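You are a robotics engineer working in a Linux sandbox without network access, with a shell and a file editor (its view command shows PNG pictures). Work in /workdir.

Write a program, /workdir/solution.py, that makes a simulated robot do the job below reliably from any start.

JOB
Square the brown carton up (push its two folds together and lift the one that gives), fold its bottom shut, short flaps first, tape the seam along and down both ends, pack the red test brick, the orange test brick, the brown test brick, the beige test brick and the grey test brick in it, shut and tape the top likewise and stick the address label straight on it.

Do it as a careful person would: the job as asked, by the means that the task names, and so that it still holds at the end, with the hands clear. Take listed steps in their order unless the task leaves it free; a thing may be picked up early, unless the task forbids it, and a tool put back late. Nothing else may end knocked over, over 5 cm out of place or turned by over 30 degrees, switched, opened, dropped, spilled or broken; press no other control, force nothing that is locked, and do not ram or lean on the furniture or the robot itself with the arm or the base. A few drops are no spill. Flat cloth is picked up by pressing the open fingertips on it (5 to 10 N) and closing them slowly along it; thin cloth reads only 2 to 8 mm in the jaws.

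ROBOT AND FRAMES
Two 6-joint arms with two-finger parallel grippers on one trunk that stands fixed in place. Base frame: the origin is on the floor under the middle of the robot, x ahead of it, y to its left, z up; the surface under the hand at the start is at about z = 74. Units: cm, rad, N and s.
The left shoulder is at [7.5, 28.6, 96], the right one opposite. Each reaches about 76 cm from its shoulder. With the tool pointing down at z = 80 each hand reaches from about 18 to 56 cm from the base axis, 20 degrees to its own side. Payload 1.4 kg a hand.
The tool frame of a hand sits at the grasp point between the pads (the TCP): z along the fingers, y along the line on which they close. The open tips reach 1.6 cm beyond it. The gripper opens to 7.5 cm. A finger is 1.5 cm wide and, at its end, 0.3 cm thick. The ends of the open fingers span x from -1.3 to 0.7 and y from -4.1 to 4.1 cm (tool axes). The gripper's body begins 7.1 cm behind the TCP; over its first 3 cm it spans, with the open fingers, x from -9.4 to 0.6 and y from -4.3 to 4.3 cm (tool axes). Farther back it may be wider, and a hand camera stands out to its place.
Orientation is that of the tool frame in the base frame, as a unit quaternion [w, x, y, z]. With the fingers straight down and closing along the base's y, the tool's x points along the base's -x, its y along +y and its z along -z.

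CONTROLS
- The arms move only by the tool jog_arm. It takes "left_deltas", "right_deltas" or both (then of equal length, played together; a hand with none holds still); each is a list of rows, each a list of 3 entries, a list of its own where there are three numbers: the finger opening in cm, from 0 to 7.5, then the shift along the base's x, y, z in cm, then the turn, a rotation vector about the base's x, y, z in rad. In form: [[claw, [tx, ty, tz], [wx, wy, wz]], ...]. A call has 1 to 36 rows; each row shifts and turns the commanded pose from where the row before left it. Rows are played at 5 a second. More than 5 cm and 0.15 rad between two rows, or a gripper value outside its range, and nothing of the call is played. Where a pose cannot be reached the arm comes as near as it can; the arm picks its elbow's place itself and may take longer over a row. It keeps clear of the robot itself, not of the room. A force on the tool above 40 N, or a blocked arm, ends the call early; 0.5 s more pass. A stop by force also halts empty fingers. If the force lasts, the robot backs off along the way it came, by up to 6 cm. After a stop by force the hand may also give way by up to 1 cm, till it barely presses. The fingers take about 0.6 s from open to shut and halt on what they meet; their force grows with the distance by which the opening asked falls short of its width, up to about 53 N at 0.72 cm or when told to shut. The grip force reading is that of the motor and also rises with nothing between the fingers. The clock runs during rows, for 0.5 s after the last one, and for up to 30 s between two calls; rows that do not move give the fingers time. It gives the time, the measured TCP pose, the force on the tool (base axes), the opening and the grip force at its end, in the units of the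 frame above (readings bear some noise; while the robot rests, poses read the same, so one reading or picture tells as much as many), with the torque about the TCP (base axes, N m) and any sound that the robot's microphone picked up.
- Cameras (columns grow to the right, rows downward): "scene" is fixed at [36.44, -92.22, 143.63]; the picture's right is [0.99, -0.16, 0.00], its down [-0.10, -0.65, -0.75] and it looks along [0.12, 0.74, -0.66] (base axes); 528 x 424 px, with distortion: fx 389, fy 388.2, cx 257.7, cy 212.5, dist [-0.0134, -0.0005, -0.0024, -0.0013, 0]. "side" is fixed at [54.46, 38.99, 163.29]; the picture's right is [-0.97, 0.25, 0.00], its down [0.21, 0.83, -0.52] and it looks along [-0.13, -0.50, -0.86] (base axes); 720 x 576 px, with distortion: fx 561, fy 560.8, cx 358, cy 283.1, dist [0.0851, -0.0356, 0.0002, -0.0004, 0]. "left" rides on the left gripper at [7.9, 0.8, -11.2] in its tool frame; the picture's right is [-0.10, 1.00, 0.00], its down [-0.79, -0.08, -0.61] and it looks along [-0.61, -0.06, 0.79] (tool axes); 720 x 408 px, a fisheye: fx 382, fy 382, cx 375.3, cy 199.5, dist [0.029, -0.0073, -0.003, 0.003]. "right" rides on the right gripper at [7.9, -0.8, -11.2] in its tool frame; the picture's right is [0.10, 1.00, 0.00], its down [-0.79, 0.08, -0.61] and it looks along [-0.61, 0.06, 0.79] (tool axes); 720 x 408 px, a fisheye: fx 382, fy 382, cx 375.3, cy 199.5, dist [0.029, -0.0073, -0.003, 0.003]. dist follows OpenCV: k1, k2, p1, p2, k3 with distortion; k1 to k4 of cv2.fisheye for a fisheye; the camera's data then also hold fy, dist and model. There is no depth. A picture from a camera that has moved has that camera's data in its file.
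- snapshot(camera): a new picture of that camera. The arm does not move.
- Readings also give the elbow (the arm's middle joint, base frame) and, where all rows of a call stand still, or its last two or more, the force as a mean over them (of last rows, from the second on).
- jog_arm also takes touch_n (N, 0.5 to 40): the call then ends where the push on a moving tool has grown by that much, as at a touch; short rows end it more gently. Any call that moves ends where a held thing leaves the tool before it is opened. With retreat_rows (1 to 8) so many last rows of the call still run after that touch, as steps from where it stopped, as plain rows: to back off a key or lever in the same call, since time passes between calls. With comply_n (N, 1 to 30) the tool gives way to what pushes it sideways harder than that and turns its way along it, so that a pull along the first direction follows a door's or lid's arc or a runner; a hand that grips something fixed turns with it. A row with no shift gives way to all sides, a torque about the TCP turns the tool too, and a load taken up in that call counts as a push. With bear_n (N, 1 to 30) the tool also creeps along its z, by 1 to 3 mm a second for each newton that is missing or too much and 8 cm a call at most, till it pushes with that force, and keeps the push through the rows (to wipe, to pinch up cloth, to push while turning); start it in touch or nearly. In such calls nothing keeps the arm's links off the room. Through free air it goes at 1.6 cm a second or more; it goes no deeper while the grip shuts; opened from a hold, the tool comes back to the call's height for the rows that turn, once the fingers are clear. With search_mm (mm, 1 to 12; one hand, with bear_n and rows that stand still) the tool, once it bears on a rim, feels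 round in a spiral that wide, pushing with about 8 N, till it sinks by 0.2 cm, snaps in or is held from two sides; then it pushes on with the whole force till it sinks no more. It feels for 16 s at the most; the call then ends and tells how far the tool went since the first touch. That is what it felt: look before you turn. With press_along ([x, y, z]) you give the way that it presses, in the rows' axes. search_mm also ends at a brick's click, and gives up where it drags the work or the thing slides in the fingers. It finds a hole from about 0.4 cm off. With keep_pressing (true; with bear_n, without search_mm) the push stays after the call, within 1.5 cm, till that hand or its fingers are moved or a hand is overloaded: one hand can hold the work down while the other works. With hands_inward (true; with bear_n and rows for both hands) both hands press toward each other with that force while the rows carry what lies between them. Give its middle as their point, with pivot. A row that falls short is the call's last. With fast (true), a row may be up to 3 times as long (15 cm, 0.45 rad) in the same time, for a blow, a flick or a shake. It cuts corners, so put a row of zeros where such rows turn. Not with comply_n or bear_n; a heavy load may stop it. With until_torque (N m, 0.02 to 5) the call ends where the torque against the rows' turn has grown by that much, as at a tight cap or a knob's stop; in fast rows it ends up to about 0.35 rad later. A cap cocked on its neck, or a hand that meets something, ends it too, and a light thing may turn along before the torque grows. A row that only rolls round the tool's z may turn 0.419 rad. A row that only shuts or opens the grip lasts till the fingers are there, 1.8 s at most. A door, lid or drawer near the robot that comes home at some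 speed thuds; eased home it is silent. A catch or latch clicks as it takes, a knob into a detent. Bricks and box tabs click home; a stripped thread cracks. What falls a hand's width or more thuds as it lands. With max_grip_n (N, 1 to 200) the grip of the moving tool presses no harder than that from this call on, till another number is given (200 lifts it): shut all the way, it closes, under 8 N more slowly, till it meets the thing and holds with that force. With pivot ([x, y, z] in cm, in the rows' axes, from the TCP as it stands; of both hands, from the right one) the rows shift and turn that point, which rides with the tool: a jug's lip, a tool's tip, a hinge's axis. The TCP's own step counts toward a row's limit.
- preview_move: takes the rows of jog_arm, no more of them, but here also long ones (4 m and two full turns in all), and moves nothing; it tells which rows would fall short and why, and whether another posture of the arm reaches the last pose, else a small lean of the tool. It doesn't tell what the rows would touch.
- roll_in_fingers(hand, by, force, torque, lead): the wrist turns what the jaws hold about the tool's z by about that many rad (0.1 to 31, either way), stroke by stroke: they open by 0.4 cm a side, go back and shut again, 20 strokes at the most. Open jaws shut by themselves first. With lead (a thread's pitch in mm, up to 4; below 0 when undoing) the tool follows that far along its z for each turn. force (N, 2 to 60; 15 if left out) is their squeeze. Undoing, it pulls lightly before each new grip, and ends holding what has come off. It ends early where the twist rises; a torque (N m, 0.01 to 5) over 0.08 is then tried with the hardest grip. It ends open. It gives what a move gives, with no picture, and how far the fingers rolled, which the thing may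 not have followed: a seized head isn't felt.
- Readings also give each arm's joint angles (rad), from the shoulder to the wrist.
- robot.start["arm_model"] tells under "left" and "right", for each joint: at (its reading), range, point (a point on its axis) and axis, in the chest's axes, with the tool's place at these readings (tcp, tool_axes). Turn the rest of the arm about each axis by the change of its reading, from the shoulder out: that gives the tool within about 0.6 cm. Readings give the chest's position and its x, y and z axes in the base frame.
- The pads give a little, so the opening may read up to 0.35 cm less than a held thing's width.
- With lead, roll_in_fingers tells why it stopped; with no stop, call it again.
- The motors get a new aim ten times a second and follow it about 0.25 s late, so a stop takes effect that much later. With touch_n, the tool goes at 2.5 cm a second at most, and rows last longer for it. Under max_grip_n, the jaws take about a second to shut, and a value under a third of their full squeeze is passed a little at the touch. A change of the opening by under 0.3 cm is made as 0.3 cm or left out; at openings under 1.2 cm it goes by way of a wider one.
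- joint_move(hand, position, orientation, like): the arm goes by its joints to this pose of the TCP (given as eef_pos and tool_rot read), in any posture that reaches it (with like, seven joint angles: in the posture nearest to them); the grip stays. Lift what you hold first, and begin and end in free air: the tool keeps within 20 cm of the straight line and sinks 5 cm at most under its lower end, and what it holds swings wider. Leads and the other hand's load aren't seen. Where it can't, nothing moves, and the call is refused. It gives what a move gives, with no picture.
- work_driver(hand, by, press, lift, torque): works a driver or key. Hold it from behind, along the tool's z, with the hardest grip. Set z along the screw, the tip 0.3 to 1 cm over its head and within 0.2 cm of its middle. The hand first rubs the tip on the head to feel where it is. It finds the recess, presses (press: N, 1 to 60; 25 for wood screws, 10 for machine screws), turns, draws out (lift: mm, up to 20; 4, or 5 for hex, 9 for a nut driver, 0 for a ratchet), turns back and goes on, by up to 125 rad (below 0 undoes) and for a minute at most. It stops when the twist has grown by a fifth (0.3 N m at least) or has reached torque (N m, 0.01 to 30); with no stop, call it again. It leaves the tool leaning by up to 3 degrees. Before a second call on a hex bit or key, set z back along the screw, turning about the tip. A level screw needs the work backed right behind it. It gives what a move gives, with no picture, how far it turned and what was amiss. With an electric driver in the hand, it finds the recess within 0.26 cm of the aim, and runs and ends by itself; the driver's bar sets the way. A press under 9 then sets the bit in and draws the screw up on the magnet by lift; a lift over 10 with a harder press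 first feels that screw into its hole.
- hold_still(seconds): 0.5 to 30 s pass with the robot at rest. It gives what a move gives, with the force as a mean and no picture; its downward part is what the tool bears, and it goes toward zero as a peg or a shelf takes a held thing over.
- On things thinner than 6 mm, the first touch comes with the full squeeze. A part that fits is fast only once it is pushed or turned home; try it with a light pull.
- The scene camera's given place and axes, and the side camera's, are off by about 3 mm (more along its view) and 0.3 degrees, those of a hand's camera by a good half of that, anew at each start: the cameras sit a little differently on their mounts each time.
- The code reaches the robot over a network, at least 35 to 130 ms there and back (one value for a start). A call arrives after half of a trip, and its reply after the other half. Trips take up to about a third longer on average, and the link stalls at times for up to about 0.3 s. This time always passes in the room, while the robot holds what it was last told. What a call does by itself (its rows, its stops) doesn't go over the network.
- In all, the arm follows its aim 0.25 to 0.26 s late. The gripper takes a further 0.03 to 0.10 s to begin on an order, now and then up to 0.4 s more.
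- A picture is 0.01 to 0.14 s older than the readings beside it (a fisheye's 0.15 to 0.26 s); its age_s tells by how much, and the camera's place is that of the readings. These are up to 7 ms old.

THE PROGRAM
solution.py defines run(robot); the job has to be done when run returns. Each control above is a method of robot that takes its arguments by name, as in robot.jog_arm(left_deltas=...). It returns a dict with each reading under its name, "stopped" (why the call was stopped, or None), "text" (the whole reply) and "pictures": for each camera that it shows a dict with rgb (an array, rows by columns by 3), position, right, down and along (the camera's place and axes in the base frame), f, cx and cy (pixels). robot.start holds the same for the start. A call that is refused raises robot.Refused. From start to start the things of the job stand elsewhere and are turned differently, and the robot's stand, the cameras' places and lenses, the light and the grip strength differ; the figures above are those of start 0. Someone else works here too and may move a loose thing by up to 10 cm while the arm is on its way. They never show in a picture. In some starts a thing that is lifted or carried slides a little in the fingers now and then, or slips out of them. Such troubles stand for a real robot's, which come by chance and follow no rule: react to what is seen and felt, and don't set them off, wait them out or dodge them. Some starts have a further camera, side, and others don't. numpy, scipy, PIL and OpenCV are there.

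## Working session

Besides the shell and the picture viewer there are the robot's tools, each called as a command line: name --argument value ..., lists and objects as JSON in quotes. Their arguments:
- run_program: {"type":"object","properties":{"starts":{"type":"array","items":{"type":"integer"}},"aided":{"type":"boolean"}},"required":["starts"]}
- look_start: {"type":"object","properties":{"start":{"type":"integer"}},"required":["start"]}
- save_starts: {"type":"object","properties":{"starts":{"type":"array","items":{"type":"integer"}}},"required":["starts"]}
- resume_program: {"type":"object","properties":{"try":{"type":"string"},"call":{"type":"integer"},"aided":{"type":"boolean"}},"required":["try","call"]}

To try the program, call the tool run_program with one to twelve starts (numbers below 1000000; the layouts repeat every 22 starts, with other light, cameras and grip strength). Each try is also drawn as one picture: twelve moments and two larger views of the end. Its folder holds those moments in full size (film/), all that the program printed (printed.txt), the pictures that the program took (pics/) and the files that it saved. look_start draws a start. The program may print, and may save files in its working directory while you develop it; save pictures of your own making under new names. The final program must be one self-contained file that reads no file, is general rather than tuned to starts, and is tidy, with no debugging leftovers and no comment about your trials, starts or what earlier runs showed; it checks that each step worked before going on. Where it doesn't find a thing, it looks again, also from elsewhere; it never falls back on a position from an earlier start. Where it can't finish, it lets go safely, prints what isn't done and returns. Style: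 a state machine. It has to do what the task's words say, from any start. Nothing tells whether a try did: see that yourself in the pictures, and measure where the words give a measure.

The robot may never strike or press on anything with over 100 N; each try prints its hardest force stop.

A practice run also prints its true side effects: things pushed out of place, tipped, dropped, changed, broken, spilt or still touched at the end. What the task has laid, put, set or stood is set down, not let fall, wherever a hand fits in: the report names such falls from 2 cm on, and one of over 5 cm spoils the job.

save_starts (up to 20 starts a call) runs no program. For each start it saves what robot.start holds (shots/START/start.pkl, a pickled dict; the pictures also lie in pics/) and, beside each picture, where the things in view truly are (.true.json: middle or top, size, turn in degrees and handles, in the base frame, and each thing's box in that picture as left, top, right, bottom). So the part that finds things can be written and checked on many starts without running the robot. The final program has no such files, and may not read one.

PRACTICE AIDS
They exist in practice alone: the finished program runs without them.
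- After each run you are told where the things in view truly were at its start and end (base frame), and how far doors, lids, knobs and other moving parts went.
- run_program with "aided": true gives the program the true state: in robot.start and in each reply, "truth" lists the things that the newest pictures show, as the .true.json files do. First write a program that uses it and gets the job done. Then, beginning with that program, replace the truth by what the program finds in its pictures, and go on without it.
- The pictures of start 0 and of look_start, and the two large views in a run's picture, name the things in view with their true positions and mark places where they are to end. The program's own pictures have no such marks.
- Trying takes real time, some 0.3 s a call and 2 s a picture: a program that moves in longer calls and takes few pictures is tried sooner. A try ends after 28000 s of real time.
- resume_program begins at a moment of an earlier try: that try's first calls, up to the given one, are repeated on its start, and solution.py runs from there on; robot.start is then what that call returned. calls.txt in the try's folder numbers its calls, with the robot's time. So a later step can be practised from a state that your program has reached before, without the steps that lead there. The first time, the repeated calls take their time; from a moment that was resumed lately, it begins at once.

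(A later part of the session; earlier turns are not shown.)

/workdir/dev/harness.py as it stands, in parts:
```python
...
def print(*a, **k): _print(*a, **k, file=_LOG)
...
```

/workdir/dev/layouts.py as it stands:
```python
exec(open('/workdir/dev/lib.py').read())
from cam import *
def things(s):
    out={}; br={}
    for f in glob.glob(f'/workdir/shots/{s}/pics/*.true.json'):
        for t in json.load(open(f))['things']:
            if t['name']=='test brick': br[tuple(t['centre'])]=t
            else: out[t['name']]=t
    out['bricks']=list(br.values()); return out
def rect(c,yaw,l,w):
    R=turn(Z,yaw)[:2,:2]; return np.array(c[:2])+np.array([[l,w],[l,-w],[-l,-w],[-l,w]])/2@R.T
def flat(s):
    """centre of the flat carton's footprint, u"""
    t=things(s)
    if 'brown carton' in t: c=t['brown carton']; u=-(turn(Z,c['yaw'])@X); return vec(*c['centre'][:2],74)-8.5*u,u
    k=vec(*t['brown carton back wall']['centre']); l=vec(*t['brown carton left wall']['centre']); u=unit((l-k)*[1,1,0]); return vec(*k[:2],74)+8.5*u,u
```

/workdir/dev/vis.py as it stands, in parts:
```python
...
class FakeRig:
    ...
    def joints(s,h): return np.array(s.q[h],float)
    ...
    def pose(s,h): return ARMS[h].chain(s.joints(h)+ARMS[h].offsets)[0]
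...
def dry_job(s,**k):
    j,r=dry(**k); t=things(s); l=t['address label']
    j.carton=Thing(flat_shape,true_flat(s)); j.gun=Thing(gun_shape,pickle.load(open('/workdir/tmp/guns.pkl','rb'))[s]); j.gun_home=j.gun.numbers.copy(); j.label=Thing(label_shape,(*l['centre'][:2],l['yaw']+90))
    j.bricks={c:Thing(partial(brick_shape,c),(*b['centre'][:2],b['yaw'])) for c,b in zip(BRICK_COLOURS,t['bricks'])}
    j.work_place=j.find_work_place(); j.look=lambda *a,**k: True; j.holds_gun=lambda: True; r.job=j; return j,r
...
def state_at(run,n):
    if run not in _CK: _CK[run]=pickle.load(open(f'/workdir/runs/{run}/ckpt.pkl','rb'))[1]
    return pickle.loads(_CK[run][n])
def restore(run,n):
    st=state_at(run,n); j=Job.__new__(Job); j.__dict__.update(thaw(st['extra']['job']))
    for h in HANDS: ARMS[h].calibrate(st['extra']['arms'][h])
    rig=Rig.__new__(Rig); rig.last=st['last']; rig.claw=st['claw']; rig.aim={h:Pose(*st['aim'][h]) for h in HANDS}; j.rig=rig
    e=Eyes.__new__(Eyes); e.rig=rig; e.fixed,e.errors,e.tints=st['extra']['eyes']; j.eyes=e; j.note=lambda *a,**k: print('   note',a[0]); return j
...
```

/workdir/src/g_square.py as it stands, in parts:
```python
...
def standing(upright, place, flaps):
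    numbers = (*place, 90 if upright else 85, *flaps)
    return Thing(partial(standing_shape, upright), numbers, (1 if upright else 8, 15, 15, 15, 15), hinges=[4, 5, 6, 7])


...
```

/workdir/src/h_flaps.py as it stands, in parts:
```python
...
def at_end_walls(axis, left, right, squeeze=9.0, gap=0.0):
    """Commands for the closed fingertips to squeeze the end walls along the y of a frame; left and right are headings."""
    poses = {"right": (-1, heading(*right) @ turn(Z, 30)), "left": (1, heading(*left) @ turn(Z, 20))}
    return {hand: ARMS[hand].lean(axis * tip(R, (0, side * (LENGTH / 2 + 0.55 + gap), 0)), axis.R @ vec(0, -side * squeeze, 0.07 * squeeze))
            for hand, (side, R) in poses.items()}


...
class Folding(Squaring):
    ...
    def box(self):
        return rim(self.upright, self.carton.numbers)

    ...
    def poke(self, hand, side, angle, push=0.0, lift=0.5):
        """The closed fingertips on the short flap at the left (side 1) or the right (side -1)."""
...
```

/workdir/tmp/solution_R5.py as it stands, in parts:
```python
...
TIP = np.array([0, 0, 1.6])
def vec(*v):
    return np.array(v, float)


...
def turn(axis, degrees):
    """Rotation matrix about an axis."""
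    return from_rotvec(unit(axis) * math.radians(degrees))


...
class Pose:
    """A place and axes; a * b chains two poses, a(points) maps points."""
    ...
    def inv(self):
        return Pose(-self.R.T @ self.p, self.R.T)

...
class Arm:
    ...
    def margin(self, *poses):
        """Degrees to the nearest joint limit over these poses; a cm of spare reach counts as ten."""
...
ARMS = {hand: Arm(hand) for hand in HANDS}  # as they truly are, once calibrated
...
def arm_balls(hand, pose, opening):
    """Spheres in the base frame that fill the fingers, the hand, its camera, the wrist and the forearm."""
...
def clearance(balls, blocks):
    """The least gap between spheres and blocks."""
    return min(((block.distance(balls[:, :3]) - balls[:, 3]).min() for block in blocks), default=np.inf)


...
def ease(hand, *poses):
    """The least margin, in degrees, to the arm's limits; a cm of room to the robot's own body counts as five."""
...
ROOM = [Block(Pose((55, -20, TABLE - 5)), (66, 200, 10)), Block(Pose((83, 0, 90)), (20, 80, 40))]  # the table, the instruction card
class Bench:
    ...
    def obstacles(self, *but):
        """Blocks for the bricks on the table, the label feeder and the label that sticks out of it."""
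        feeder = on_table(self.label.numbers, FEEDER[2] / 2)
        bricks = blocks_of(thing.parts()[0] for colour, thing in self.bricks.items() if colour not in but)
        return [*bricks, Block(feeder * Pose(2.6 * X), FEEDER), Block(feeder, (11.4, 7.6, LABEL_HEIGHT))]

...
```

View /workdir/tmp/s.png

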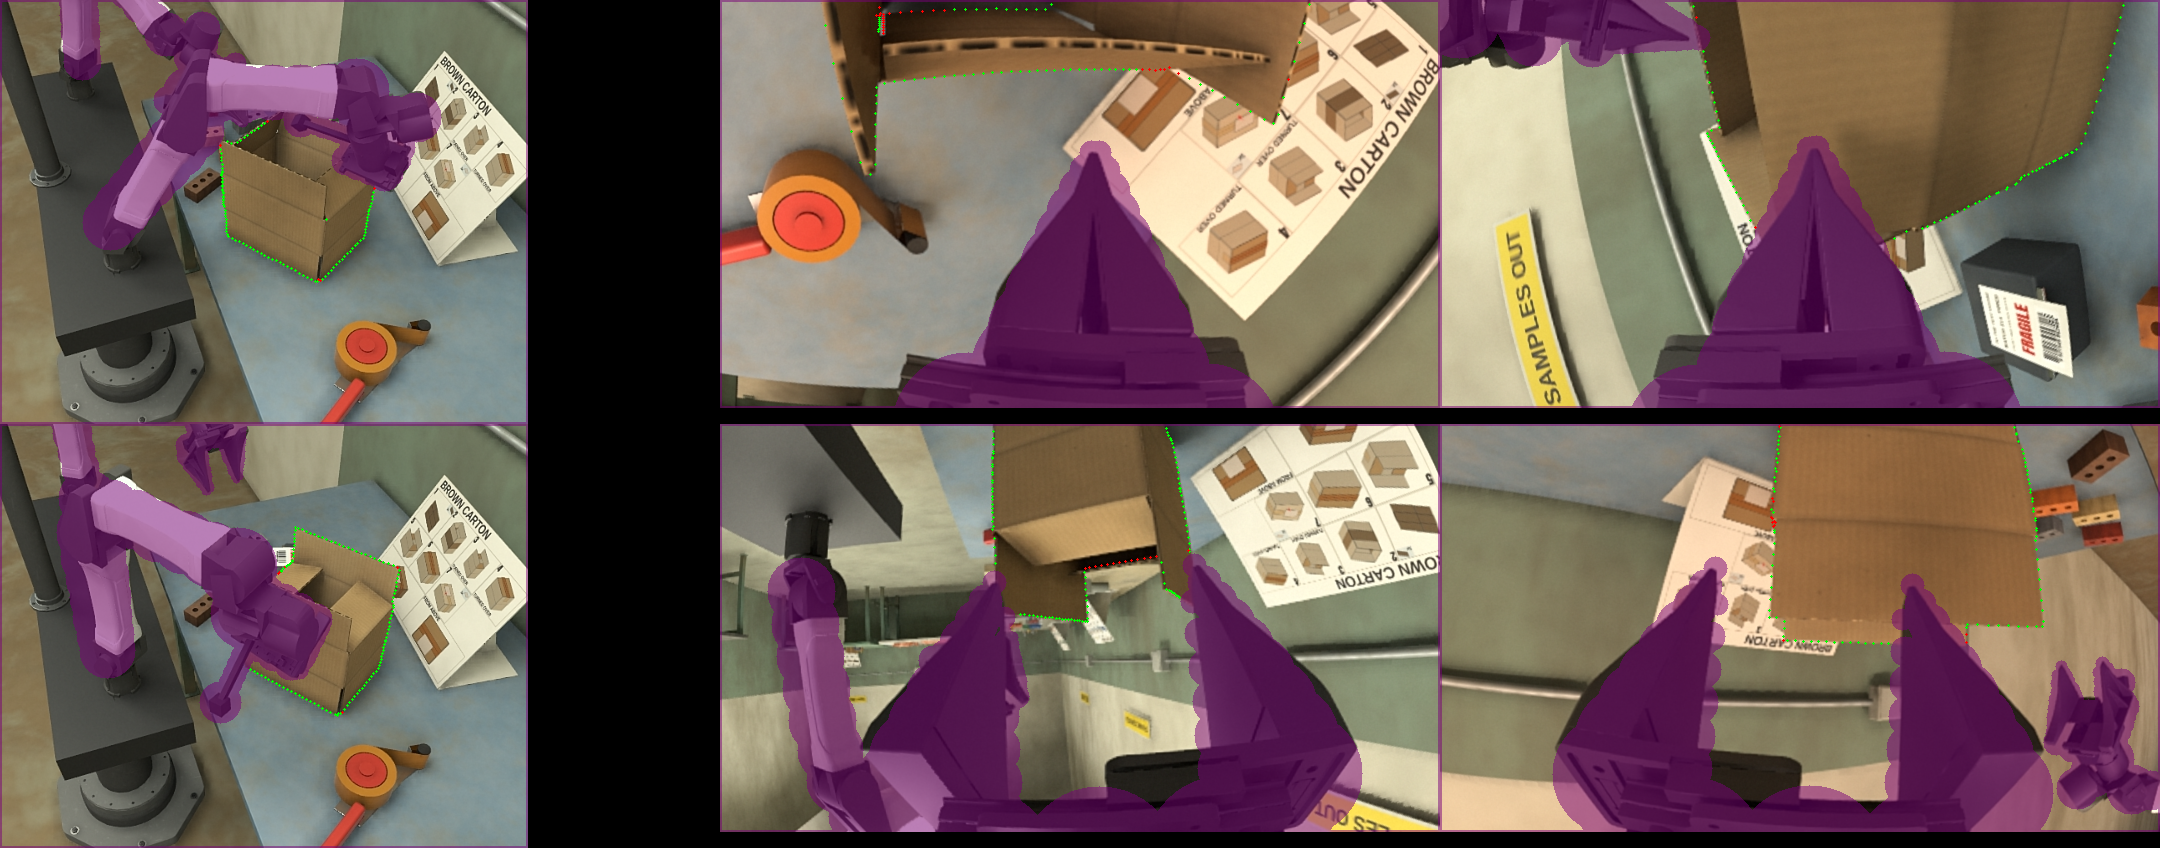

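```bash
cd /workdir && cat > tmp/t99.py <<'EOF'
exec(open('/workdir/dev/vis.py').read())
import re
for run,ns in (('085_start335',(35,36,43,44)),('085_start313',(35,36,44,45)),('085_start324',(36,37)),('085_start346',(35,36)),('083_start302',(38,39)),('083_start280',(36,37)),('082_start283',(36,37))):
  for n in ns:
    j=restore(run,n); st=state_at(run,n); P=j.rig.pose('right')
    print(run,n,'tip',P(TIP).round(1),'aim',j.rig.aim['right'](TIP).round(1),'y-axis',P.R[:,1].round(2),'dip %.0f'%math.degrees(math.asin(-P.R[2,2])),'F',np.round(st['last'].get('right_mean force',st['last']['right_wrist_force'])), 'q',j.rig.joints('right').round())
for f in sorted(glob.glob('/workdir/runs/0[78]*/log.txt')):
    L=open(f).read().split('\n'); out=[]
    for i,l in enumerate(L):
        if 'left over' in l:
            for m in L[i+1:i+8]:
                if m.strip().startswith('look'):
                    try:
                        num=[float(x) for x in re.findall(r'\[([-\d. ]+)\]',m)[0].split()]; mv=[float(x) for x in re.findall(r'\[([-\d. ]+)\]',m)[1].split()]
                        out.append('%s y%.1f'%('T' if '(True' in m else 'B',(turn(Z,-num[2])@vec(*mv[:2],0))[1]))
                    except Exception as e: pass
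                    break
    if out: print(f.split('/')[-2],out)
j,r=dry_job(16)
j.upright=False; j.carton=standing(False,(54,-26.3,55),(0,75,0,80))
for g in (3,0):
  e=at_end_walls(j.box * Pose((-5.5, 0, -4.5)), (-100, 32), (20, 26), 8*(g==0), g); print({h:round(ease(h,p),1) for h,p in e.items()},{h:round(clearance(arm_balls(h,p,0),j.obstacles()+ROOM),1) for h,p in e.items()})
for up in (False,True):
  for wp in ((43.5,-26,33),(42.3,-33,28),(45,-24,38)):
    j.upright=up; j.carton=standing(up,wp,(0,75,0,80)); print(up,wp,[(j.box.inv()(j.poke('left',1,a,f)(TIP)).round(1), round(ARMS['left'].margin(j.poke('left',1,a,f)))) for a,f in ((88,3),(90,6.5))])
EOF
python3 tmp/t99.py
```

```text
085_start335 35 tip [ 50.8 -34.9  75.2] aim [ 48.6 -34.5  72.4] y-axis [ 0.  1. -0.] dip 65 F [-3.  1. 14.] q [ -8.  39. 105.   9.  85.  -4.]
085_start335 36 tip [ 39.  -45.5  75.3] aim [ 33.9 -44.   72.7] y-axis [-0.01  1.   -0.05] dip 62 F [6. 2. 6.] q [-30.  25. 130.  -3.  76. -25.]
085_start335 43 tip [ 42.9 -45.8  75.3] aim [ 41.1 -44.8  72.8] y-axis [ 0.2   0.98 -0.  ] dip 64 F [-4.  3. 15.] q [-26.  31. 118.   4.  82. -10.]
085_start335 44 tip [ 38.7 -45.1  75.4] aim [ 32.7 -41.7  72.3] y-axis [ 0.02  1.   -0.01] dip 63 F [ 6. -2.  7.] q [-30.  25. 130.  -1.  76. -23.]
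085_start313 35 tip [ 51.  -34.6  75.2] aim [ 48.8 -34.3  72.4] y-axis [-0.  1. -0.] dip 64 F [-4.  0. 16.] q [ -8.  38. 106.   8.  85.  -4.]
085_start313 36 tip [ 38.9 -45.4  75.3] aim [ 33.8 -44.1  72.7] y-axis [-0.02  1.   -0.04] dip 61 F [6. 0. 5.] q [-30.  24. 133.  -5.  76. -25.]
085_start313 44 tip [ 42.9 -45.3  75.3] aim [ 40.8 -44.1  72.9] y-axis [ 0.1   1.   -0.01] dip 64 F [-8.  3. 17.] q [-26.  30. 120.   3.  80. -15.]
085_start313 45 tip [ 38.7 -44.9  75.3] aim [ 32.7 -42.   72.3] y-axis [ 0.02  1.   -0.01] dip 62 F [ 6. -1.  6.] q [-30.  24. 132.  -3.  76. -22.]
085_start324 36 tip [ 46.1 -32.   75.4] aim [ 43.8 -31.8  72.7] y-axis [-0.22  0.97 -0.  ] dip 64 F [-9.  1. 19.] q [ -6.  35. 112.  14.  80. -14.]
085_start324 37 tip [ 41.3 -38.6  75.4] aim [ 35.6 -39.1  72.5] y-axis [-0.23  0.97 -0.01] dip 61 F [5. 4. 7.] q [-18.  29. 125.   6.  73. -25.]
085_start346 35 tip [ 46.4 -32.9  75.5] aim [ 44.3 -32.6  72.6] y-axis [-0.24  0.97 -0.  ] dip 64 F [-6.  1. 19.] q [ -6.  36. 111.  14.  80. -15.]
085_start346 36 tip [ 43.2 -40.8  75.5] aim [ 38.4 -41.6  72.6] y-axis [-0.23  0.97 -0.01] dip 61 F [5. 3. 7.] q [-19.  32. 119.  10.  74. -26.]
083_start302 38 tip [ 45.1 -33.7  75.4] aim [ 43.2 -33.2  72.7] y-axis [-0.22  0.97  0.  ] dip 65 F [-7.  2. 20.] q [ -6.  35. 112.  14.  80. -14.]
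083_start302 39 tip [ 43.3 -41.2  75.5] aim [ 38.5 -41.7  72.6] y-axis [-0.22  0.98 -0.01] dip 61 F [5. 4. 8.] q [-18.  33. 116.  10.  74. -25.]
083_start280 36 tip [ 45.6 -31.8  75.3] aim [ 43.6 -31.8  72.7] y-axis [-0.22  0.98  0.  ] dip 65 F [-3.  2. 18.] q [ -5.  35. 112.  14.  80. -14.]
083_start280 37 tip [ 41.2 -38.8  75.3] aim [ 35.7 -39.1  72.5] y-axis [-0.2   0.98 -0.01] dip 61 F [6. 2. 7.] q [-18.  29. 124.   7.  74. -24.]
082_start283 36 tip [ 50.  -32.2  75.1] aim [ 48.1 -31.5  72.6] y-axis [ 0.08  1.   -0.  ] dip 64 F [-4.  1. 15.] q [ -3.  35. 112.   4.  90.   3.]
082_start283 37 tip [ 42.4 -39.3  75.2] aim [ 36.3 -38.4  72.5] y-axis [ 0.1   1.   -0.01] dip 61 F [6. 2. 6.] q [-17.  23. 133.  -8.  85.  -8.]
070_start154 ['T y-0.4']
072_start181 ['B y0.2']
072_start189 ['B y-0.3']
072_start190 ['B y-0.0']
072_start197 ['B y-0.3']
073_start203 ['B y0.3']
073_start209 ['B y-0.7']
073_start212 ['B y0.2']
073_start216 ['B y-0.1']
074_start225 ['B y0.4']
074_start231 ['B y-0.3']
074_start234 ['B y0.3']
074_start238 ['B y0.5']
075_start247 ['B y-0.1']
075_start248 ['B y0.4', 'T y-0.5']
075_start253 ['B y-0.4']
075_start256 ['B y0.1', 'T y-0.3']
077_start264 ['B y0.4', 'T y-0.5']
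077_start265 ['B y0.5', 'T y-0.5']
077_start272 ['B y0.8', 'T y-0.6']
077_start280 ['B y0.4', 'T y-0.3']
080_start266 ['B y0.6', 'T y-0.6']
080_start276 ['B y0.0', 'T y-0.3']
080_start279 ['B y0.1', 'T y-0.7']
080_start284 ['B y0.4', 'T y-0.5']
081_start267 ['B y0.6', 'T y-0.3']
081_start271 ['B y0.6', 'T y-0.5']
081_start273 ['B y0.2', 'T y-9.7', 'T y-3.6', 'T y-0.5']
081_start274 ['B y1.1', 'T y-0.1']
082_start281 ['B y0.5', 'T y-0.2']
082_start283 ['B y0.7', 'T y-0.2']
082_start287 ['B y0.7', 'B y0.8', 'B y0.6', 'T y-0.2']
085_start313 ['B y0.4']
085_start324 ['B y0.3']
085_start335 ['B y0.2']
085_start346 ['B y-0.1']
{'right': -100.3, 'left': np.float64(46.5)} {'right': np.float64(6.5), 'left': np.float64(9.8)}
{'right': -69.5, 'left': np.float64(59.8)} {'right': np.float64(7.5), 'left': np.float64(13.3)}
False (43.5, -26, 33) [(array([-0. ,  7. , -3.3]), 29), (array([-0.1,  9. , -7.6]), 30)]
False (42.3, -33, 28) [(array([-0. ,  7. , -3.6]), 30), (array([-0.1,  9. , -8.3]), 31)]
False (45, -24, 38) [(array([ 0.1,  7.1, -3.3]), 28), (array([ 0.1,  9.1, -7.7]), 28)]
True (43.5, -26, 33) [(array([-0. ,  7.3, -3.2]), 29), (array([-0.1,  9.5, -7.4]), 30)]
True (42.3, -33, 28) [(array([-0.1,  7.3, -3.5]), 30), (array([-0.2,  9.5, -8. ]), 31)]
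True (45, -24, 38) [(array([ 0.1,  7.3, -3.2]), 28), (array([ 0.1,  9.5, -7.4]), 28)]
```

```bash
cd /workdir && cat src/i_tape.py; awk '$2>366 && $2<440' runs/084_start319/calls.txt | cut -d' ' -f1,2,4 | tr '\n' ';'; echo; awk '$2>497 && $2<575' runs/084_start319/calls.txt | cut -d' ' -f1,2,4| tr '\n' ';'; echo; awk '$2>632 && $2<720' runs/084_start319/calls.txt | cut -d' ' -f1,2,4| tr '\n' ';'; grep -n "def heading" -A22 src/a_base.py; ls runs/084_start319/film
```

```text
TAIL = 5.8  # how far the roller goes down each end wall
END = LENGTH / 2 + ROLLER
VIEW_END = Pose((46, -64, 99), heading(20, 35) @ turn(Z, -20))  # from here the right hand's camera sees the right end wall


def held_gun(hand, grip, numbers):
    """The gun in the hand, shifted and turned there by six numbers."""
    return [(hand * nudge(numbers) * grip.inv() * pose, part) for pose, part in GUN]


class Taping(Folding):
    """Taping the seam from the right end wall to the left one, while the left hand holds the carton."""

    def stage_gun(self):
        """Lays the gun where the grip for taping is within reach."""
        if self.reach(WORK, self.gun.numbers) < 4:
            room = blocks_of(self.carton.parts())
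            self.move_gun(next((p for p in PARKING[:2] if clearance(body_points(gun_shape(p)), room) > 9), PARKING[1]))

    def gun_at(self, along, height, slope):
        """The gun with its roller at a point over the seam; slope is the handle's, 90 when upright."""
        nose = -(turn(X, slope) @ Y)
        return self.box * Pose((0, along, height), np.column_stack([nose, np.cross(-X, nose), -X]))

    def roller(self, along, height, slope, force=(0, 0)):
        """The command with which the roller presses there, along the seam and upward."""
        gun, arm = self.gun_at(along, height, slope), ARMS["right"]
        return arm.lean(arm.lean(gun * self.gun_grip, self.box.R @ vec(0, *force), gun.p), GUN_WEIGHT * Z, gun(BALANCE))

    def roller_place(self):
        return (self.box.inv() * self.rig.pose("right") * self.gun_grip.inv()).p

    def roll(self, *steps, speed=0.5, **left):
        """Takes the roller through places, each with its slope and force."""
        stops = self.rig.stops
        ran = self.rig.move(right=[self.roller(*step) for step in steps], speed=speed, spin=3, rest=2, **left)
        self.note("roll %s -> %s rips %d" % (np.round(steps[-1][:3], 1), self.roller_place().round(1), self.rig.heard["rip"]), roller=True)
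        if not ran or self.rig.stops > stops or not self.holds_gun():
            raise Setback("the taping was stopped", "seek_carton")

    def give_way(self, side):
        """Takes the carton to have slid as far as the roller, which presses on an end wall, has got."""
        slid = self.roller_place()[1] - side * (END - 0.5)
        self.carton.numbers[:2] += slid * self.box.R[:2, 1]
        if abs(slid) > 3.5:
            raise Setback("the carton slid away under the roller", "seek_carton")

    def sight_gun(self, *place):
        """Holds the roller in free air at a place, and finds how the gun truly sits in the hand and where the carton is."""
        rig, before = self.rig, self.box
        rig.settle(right=self.gun_at(*place) * self.gun_grip)
        gun = Thing(partial(held_gun, rig.pose("right"), self.gun_grip), np.zeros(6), (0.8, 0.7, 0.5, 2, 4, 2))
        shots = self.eyes.shoot("scene", *HANDS)
        self.eyes.fit([gun], shots, (2.0, 1.5, 1.0, 0.6, 0.4), others=self.carton.parts())
        if not self.eyes.refind(self.carton, shots, 40, gun.parts(), unfold=False) or np.greater(before.gap(self.box), (3, 8)).any():
            raise Setback("the carton was not where it had been", "seek_carton")
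        self.eyes.fit([gun, self.carton], shots, (0.5, 0.3), loose=3)
        self.note("gun fit %s %d/%d" % (gun.numbers, gun.matched, gun.seen))
        if gun.sure(30):
            self.gun_grip = self.gun_grip * nudge(gun.numbers).inv()

    def fetch_gun(self):
        if not self.gun_grip:
            self.take_gun(WORK)
        self.travel("right", self.roller(-END - 5, 2, 95))
        self.check_gun()
        self.sight_gun(-END - 5, 2, 95)

    def tape_right_end(self):
        """Presses the tape's end on the wall, against the left hand's push, and rolls up to the edge. The tape is heard
        to come off the roll; if it is not, the roller goes down again and presses harder."""
        roll, heard = self.roll, self.rig.heard
        for force in (7, 9):
            roll((-END - 2, -TAIL, 107), speed=1.5)
            roll((-END, -TAIL, 107), (-END, -TAIL, 107, (2.5, 0)), (-END, -TAIL, 107, (force, 0)),
                 left=[self.bearing((0, -push, -11)) for push in (2.5, 3.5, force - 1)], speed=0.7)
            self.give_way(-1)
            roll((-END, -TAIL + 0.4, 107, (force, 0)), (-END, -2.5, 107, (force, 0.5)), speed=0.4)
            top = -0.6 + np.clip(-2.5 - self.roller_place()[2], 0, 1.2)
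            roll((-END, top, 107, (force, 0.5)), speed=0.4)
            roll((-END, top, 105, (0.5, 0)), left=self.bearing((0, -2, -11)), speed=1)
            if heard["rip"] >= 2:
                return

    def hold(self, back, height, push=0.0):
        """The left fingertips over the far flap, beside the gun's path; back takes them towards the corner."""
        return self.at("left", heading(-131, 12) @ turn(Z, -50), (5 + back / 5, 5.5 + back, height + 0.9), (0, 0, -push))

    def tape_first_third(self):
        """Tapes so much of the top that the flaps stay shut, and moves the left hand out of the gun's way."""
        rig, roll = self.rig, self.roll
        roll((-END - 0.3, 3.2, 98), (-11.1, 3.2, 88), (-11.1, 2.6, 86), speed=0.8)
        rig.settle(right=self.gun_at(-11.1, 2.6, 86) * self.gun_grip)
        roll((-11.1, 1.37, 86), (-11.1, 1.37, 86, (0, -3)))
        if self.roller_place()[2] < 0.4:
            raise Setback("the roller missed the top", "seek_carton")
        roll((-11.1, 1.37, 86, (0, -8)), (-2, 1.37, 78, (0.5, -8)), speed=0.6)
        back = 1.5 if ARMS["left"].margin(self.hold(1.5, 0)) > 15 else 3
        rig.move(left=[self.at_corner(0, 0), self.at_corner(1.5, 1.5), self.at_corner(2, 6)], claws={"left": CORNER + 0.8}, speed=1.5, rest=0)
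        rig.move(left=[self.hold(5, 5), self.hold(back, 2.5)], claws={"left": 0}, speed=1.5, rest=2)
        rig.settle(left=self.hold(back, 2.5))
        rig.move(left=self.hold(back, 0, 3), speed=0.8, rest=2)
        self.bear_down(self.hold(back, 0), 0, 0, -20)

    def tape_top(self):
        """Lifts the roller, sets it on the seam afresh and rolls on to the left edge."""
        self.roll((-2, 1.37, 78), (-2.5, 2.8, 78), speed=1)
        self.sight_gun(-2.5, 2.8, 78)
        self.roll((-3.5, 2.6, 78), (-3.5, 1.37, 78), (-3.5, 1.37, 78, (0, -8)), speed=0.8)
        self.roll((4, 1.37, 60, (0.5, -8)), (9, 1.37, 48, (0.4, -7)), (11.4, 1.37, 42, (0.3, -6)), speed=0.6)

    def tape_left_end(self):
        """Rolls down the left wall. Only the weight of the left hand holds the carton, so the push starts light."""
        roll, heard = self.roll, self.rig.heard
        roll((11.4, 1.8, 42), (END + 1.2, 1.6, 40), speed=0.8)
        self.sight_gun(END + 1.2, 1.6, 40)
        heard.clear()
        for force in (5.5, 7):
            roll((END + 0.7, -1.5, 40), speed=1)
            roll((END, -1.5, 40), (END, -1.5, 40, (-2.5, 0)), (END, -1.7, 40, (-force, -0.3)),
                 left=[self.bearing((0, push, -20)) for push in (0, 2, 5)])
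            self.give_way(1)
            roll((END, -TAIL, 40, (-force, -0.3)), speed=0.4)
            self.give_way(1)
            if heard["rip"] >= 2:
                return
            roll((END + 0.7, -TAIL, 40), left=self.bearing((0, 0, -20)), speed=1)

    def cut_tape(self):
        """Tilts the blade into the tape, lets the carton go and draws the gun away."""
        rig, roll = self.rig, self.roll
        for slope in (50, 58):
            if not rig.heard["snap"]:
                roll((END, -TAIL, slope, (-3, 0)), speed=1)
        roll((END + 0.7, -TAIL, 45), left=self.bearing((0, 0, -6)), speed=1)
        rig.move(left=[self.rest, self.rest.shifted(3 * Z)], speed=1)
        rig.move(left=[self.hold(6, 6), self.at("left", heading(-110, 20), (14, 26, 12)), Pose((44, 22, 100), heading(-70, 25))])
        self.holding = False
        roll((END + 1.5, -TAIL, 62), (END + 6, -TAIL + 1, 70), speed=0.8)
        roll((END + 6, 9, 65), speed=1.5)

    def draw_gun_back(self):
        """Takes the roller off the carton, so that it does not shove it once the left hand lets go."""
        (_, along, height), gun = self.roller_place(), self.rig.pose("right") * self.gun_grip.inv()
        out = self.box.R @ (4 * Z if height > 0.3 else 4 * np.sign(along) * Y)
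        self.rig.move(right=[self.with_gun(gun), self.with_gun(gun.shifted(out))], speed=1.5)

    def tape(self):
        if not self.holding:
            return "shut_flaps"
        self.fetch_gun()
        self.rig.heard.clear()
        try:
            self.tape_right_end()
            self.tape_first_third()
            self.tape_top()
            self.tape_left_end()
            self.cut_tape()
        except Setback:
            self.draw_gun_back()
            raise
        self.note("rips %s" % self.rig.heard)

    def stow_gun(self):
        """Lays the gun down again where it was taken from."""
        if self.gun_grip:
            self.lay_gun(self.gun.numbers)

    def tape_seen(self, shots, along, height, normal):
        """How much more orange the seam's line is at a place than the card on both sides of it, in the best picture of it."""
        points = self.box(np.array([[(v, along, height) for v in row] for row in ((-1.2, -0.4, 0.4, 1.2), (-6, -4.5, 4.5, 6))]))
        steps = []
        for shot in shots:
            pixels = shot.project(points)
            if unit(shot.pose.p - points[0, 1]) @ self.box.R @ normal > 0.2 and shot.sample(shot.free, pixels).min() > 0.99:
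                warmth = shot.sample(shot.features, pixels)[..., 1:].sum(-1)
                steps.append(np.median(warmth[0]) - np.median(warmth[1]))
        return max(steps, default=np.inf)

    def check_tape(self):
        """Looks whether the tape runs along the whole seam and down both ends."""
        self.carton.numbers[4:] = 90
        self.travel("right", VIEW_END, OPEN)
        self.rig.wait(0.5)
        shots = self.eyes.shoot("right")
        shots += self.inspect()
        self.eyes.fit([self.carton], shots)
        ends = [self.tape_seen(shots, side * LENGTH / 2, height, side * Y) for side in (-1, 1) for height in (-1.3, -2.3, -3.3)]
        top = [self.tape_seen(shots, along, BOARD / 2, Z) for along in np.linspace(-10.5, 10.5, 11)]
        self.note("tape seen %s %s" % (np.round(ends, 2), np.round(top, 2)))
        if min(ends + top) < 0.1 and self.tries < 2:
            raise Setback("the tape has not taken everywhere", "shut_flaps")
        self.seams += 1
        return "fetch_label" if self.upright else "lay_over"
153 367.9 jog_arm;154 368.0 snapshot;155 368.1 snapshot;156 368.3 snapshot;157 376.8 jog_arm;158 376.9 snapshot;159 379.2 jog_arm;160 380.6 jog_arm;161 382.8 jog_arm;162 388.5 jog_arm;163 393.5 jog_arm;164 394.5 jog_arm;165 395.5 jog_arm;166 395.6 snapshot;167 395.7 snapshot;168 395.9 snapshot;169 398.8 jog_arm;170 402.4 jog_arm;171 405.7 jog_arm;172 408.1 jog_arm;173 410.8 jog_arm;174 414.8 jog_arm;175 417.4 jog_arm;176 420.3 jog_arm;177 425.5 jog_arm;178 428.0 jog_arm;179 429.6 jog_arm;180 431.4 jog_arm;181 436.8 jog_arm;
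208 499.4 jog_arm;209 499.5 snapshot;210 499.6 snapshot;211 499.7 snapshot;212 507.9 jog_arm;213 508.9 jog_arm;214 510.0 jog_arm;215 510.1 snapshot;216 512.4 jog_arm;217 514.0 jog_arm;218 516.2 jog_arm;219 521.7 jog_arm;220 526.7 jog_arm;221 527.9 jog_arm;222 528.9 jog_arm;223 529.0 snapshot;224 529.1 snapshot;225 529.3 snapshot;226 532.3 jog_arm;227 535.9 jog_arm;228 539.1 jog_arm;229 542.0 jog_arm;230 544.6 jog_arm;231 548.6 jog_arm;232 549.7 jog_arm;233 552.3 jog_arm;234 554.5 jog_arm;235 560.5 jog_arm;236 562.9 jog_arm;237 564.5 jog_arm;238 566.4 jog_arm;239 571.7 jog_arm;
267 634.2 jog_arm;268 634.3 snapshot;269 634.4 snapshot;270 634.5 snapshot;271 643.0 jog_arm;272 644.1 jog_arm;273 645.1 jog_arm;274 645.2 snapshot;275 647.5 jog_arm;276 649.1 jog_arm;277 651.4 jog_arm;278 656.7 jog_arm;279 661.8 jog_arm;280 662.8 jog_arm;281 663.8 jog_arm;282 663.9 snapshot;283 664.0 snapshot;284 664.2 snapshot;285 667.2 jog_arm;286 670.9 jog_arm;287 674.2 jog_arm;288 676.4 jog_arm;289 679.0 jog_arm;290 683.2 jog_arm;291 684.2 jog_arm;292 686.9 jog_arm;293 693.5 jog_arm;294 696.6 jog_arm;295 700.8 jog_arm;296 701.8 jog_arm;297 704.0 jog_arm;298 706.1 jog_arm;299 709.1 jog_arm;300 710.1 jog_arm;301 711.1 jog_arm;302 711.2 snapshot;303 711.4 snapshot;304 711.5 snapshot;305 715.9 jog_arm;190:def heading(azimuth, dip, camera=-Z):
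191-    """Tool axes with the fingers pointing along an azimuth and so many degrees below the horizon."""
192-    return frame(turn(Z, azimuth) @ turn(Y, dip) @ X, camera)
193-
194-
195-def plumb(ahead, left):
196-    """Tool axes with the camera to the left and the fingers pointing down, swung ahead and left by so many degrees."""
197-    return turn(Y, -ahead) @ turn(X, left) @ frame(-Z, Y)
198-
199-
200-def level(point, yaw):
201-    return Pose(point, turn(Z, yaw))
202-
203-
204-def yaw_of(pose):
205-    return math.degrees(math.atan2(pose.R[1, 0], pose.R[0, 0]))
206-
207-
208-def nudge(step):
209-    """A small pose from a shift in cm and a rotation vector in degrees."""
210-    return Pose(step[:3], from_rotvec(np.radians(step[3:6])))
00_0s.png
01_106s.png
02_345s.png
03_529s.png
04_701s.png
05_1012s.png
06_1156s.png
07_1362s.png
08_1481s.png
09_1617s.png
10_1708s.png
11_1739s.png
```

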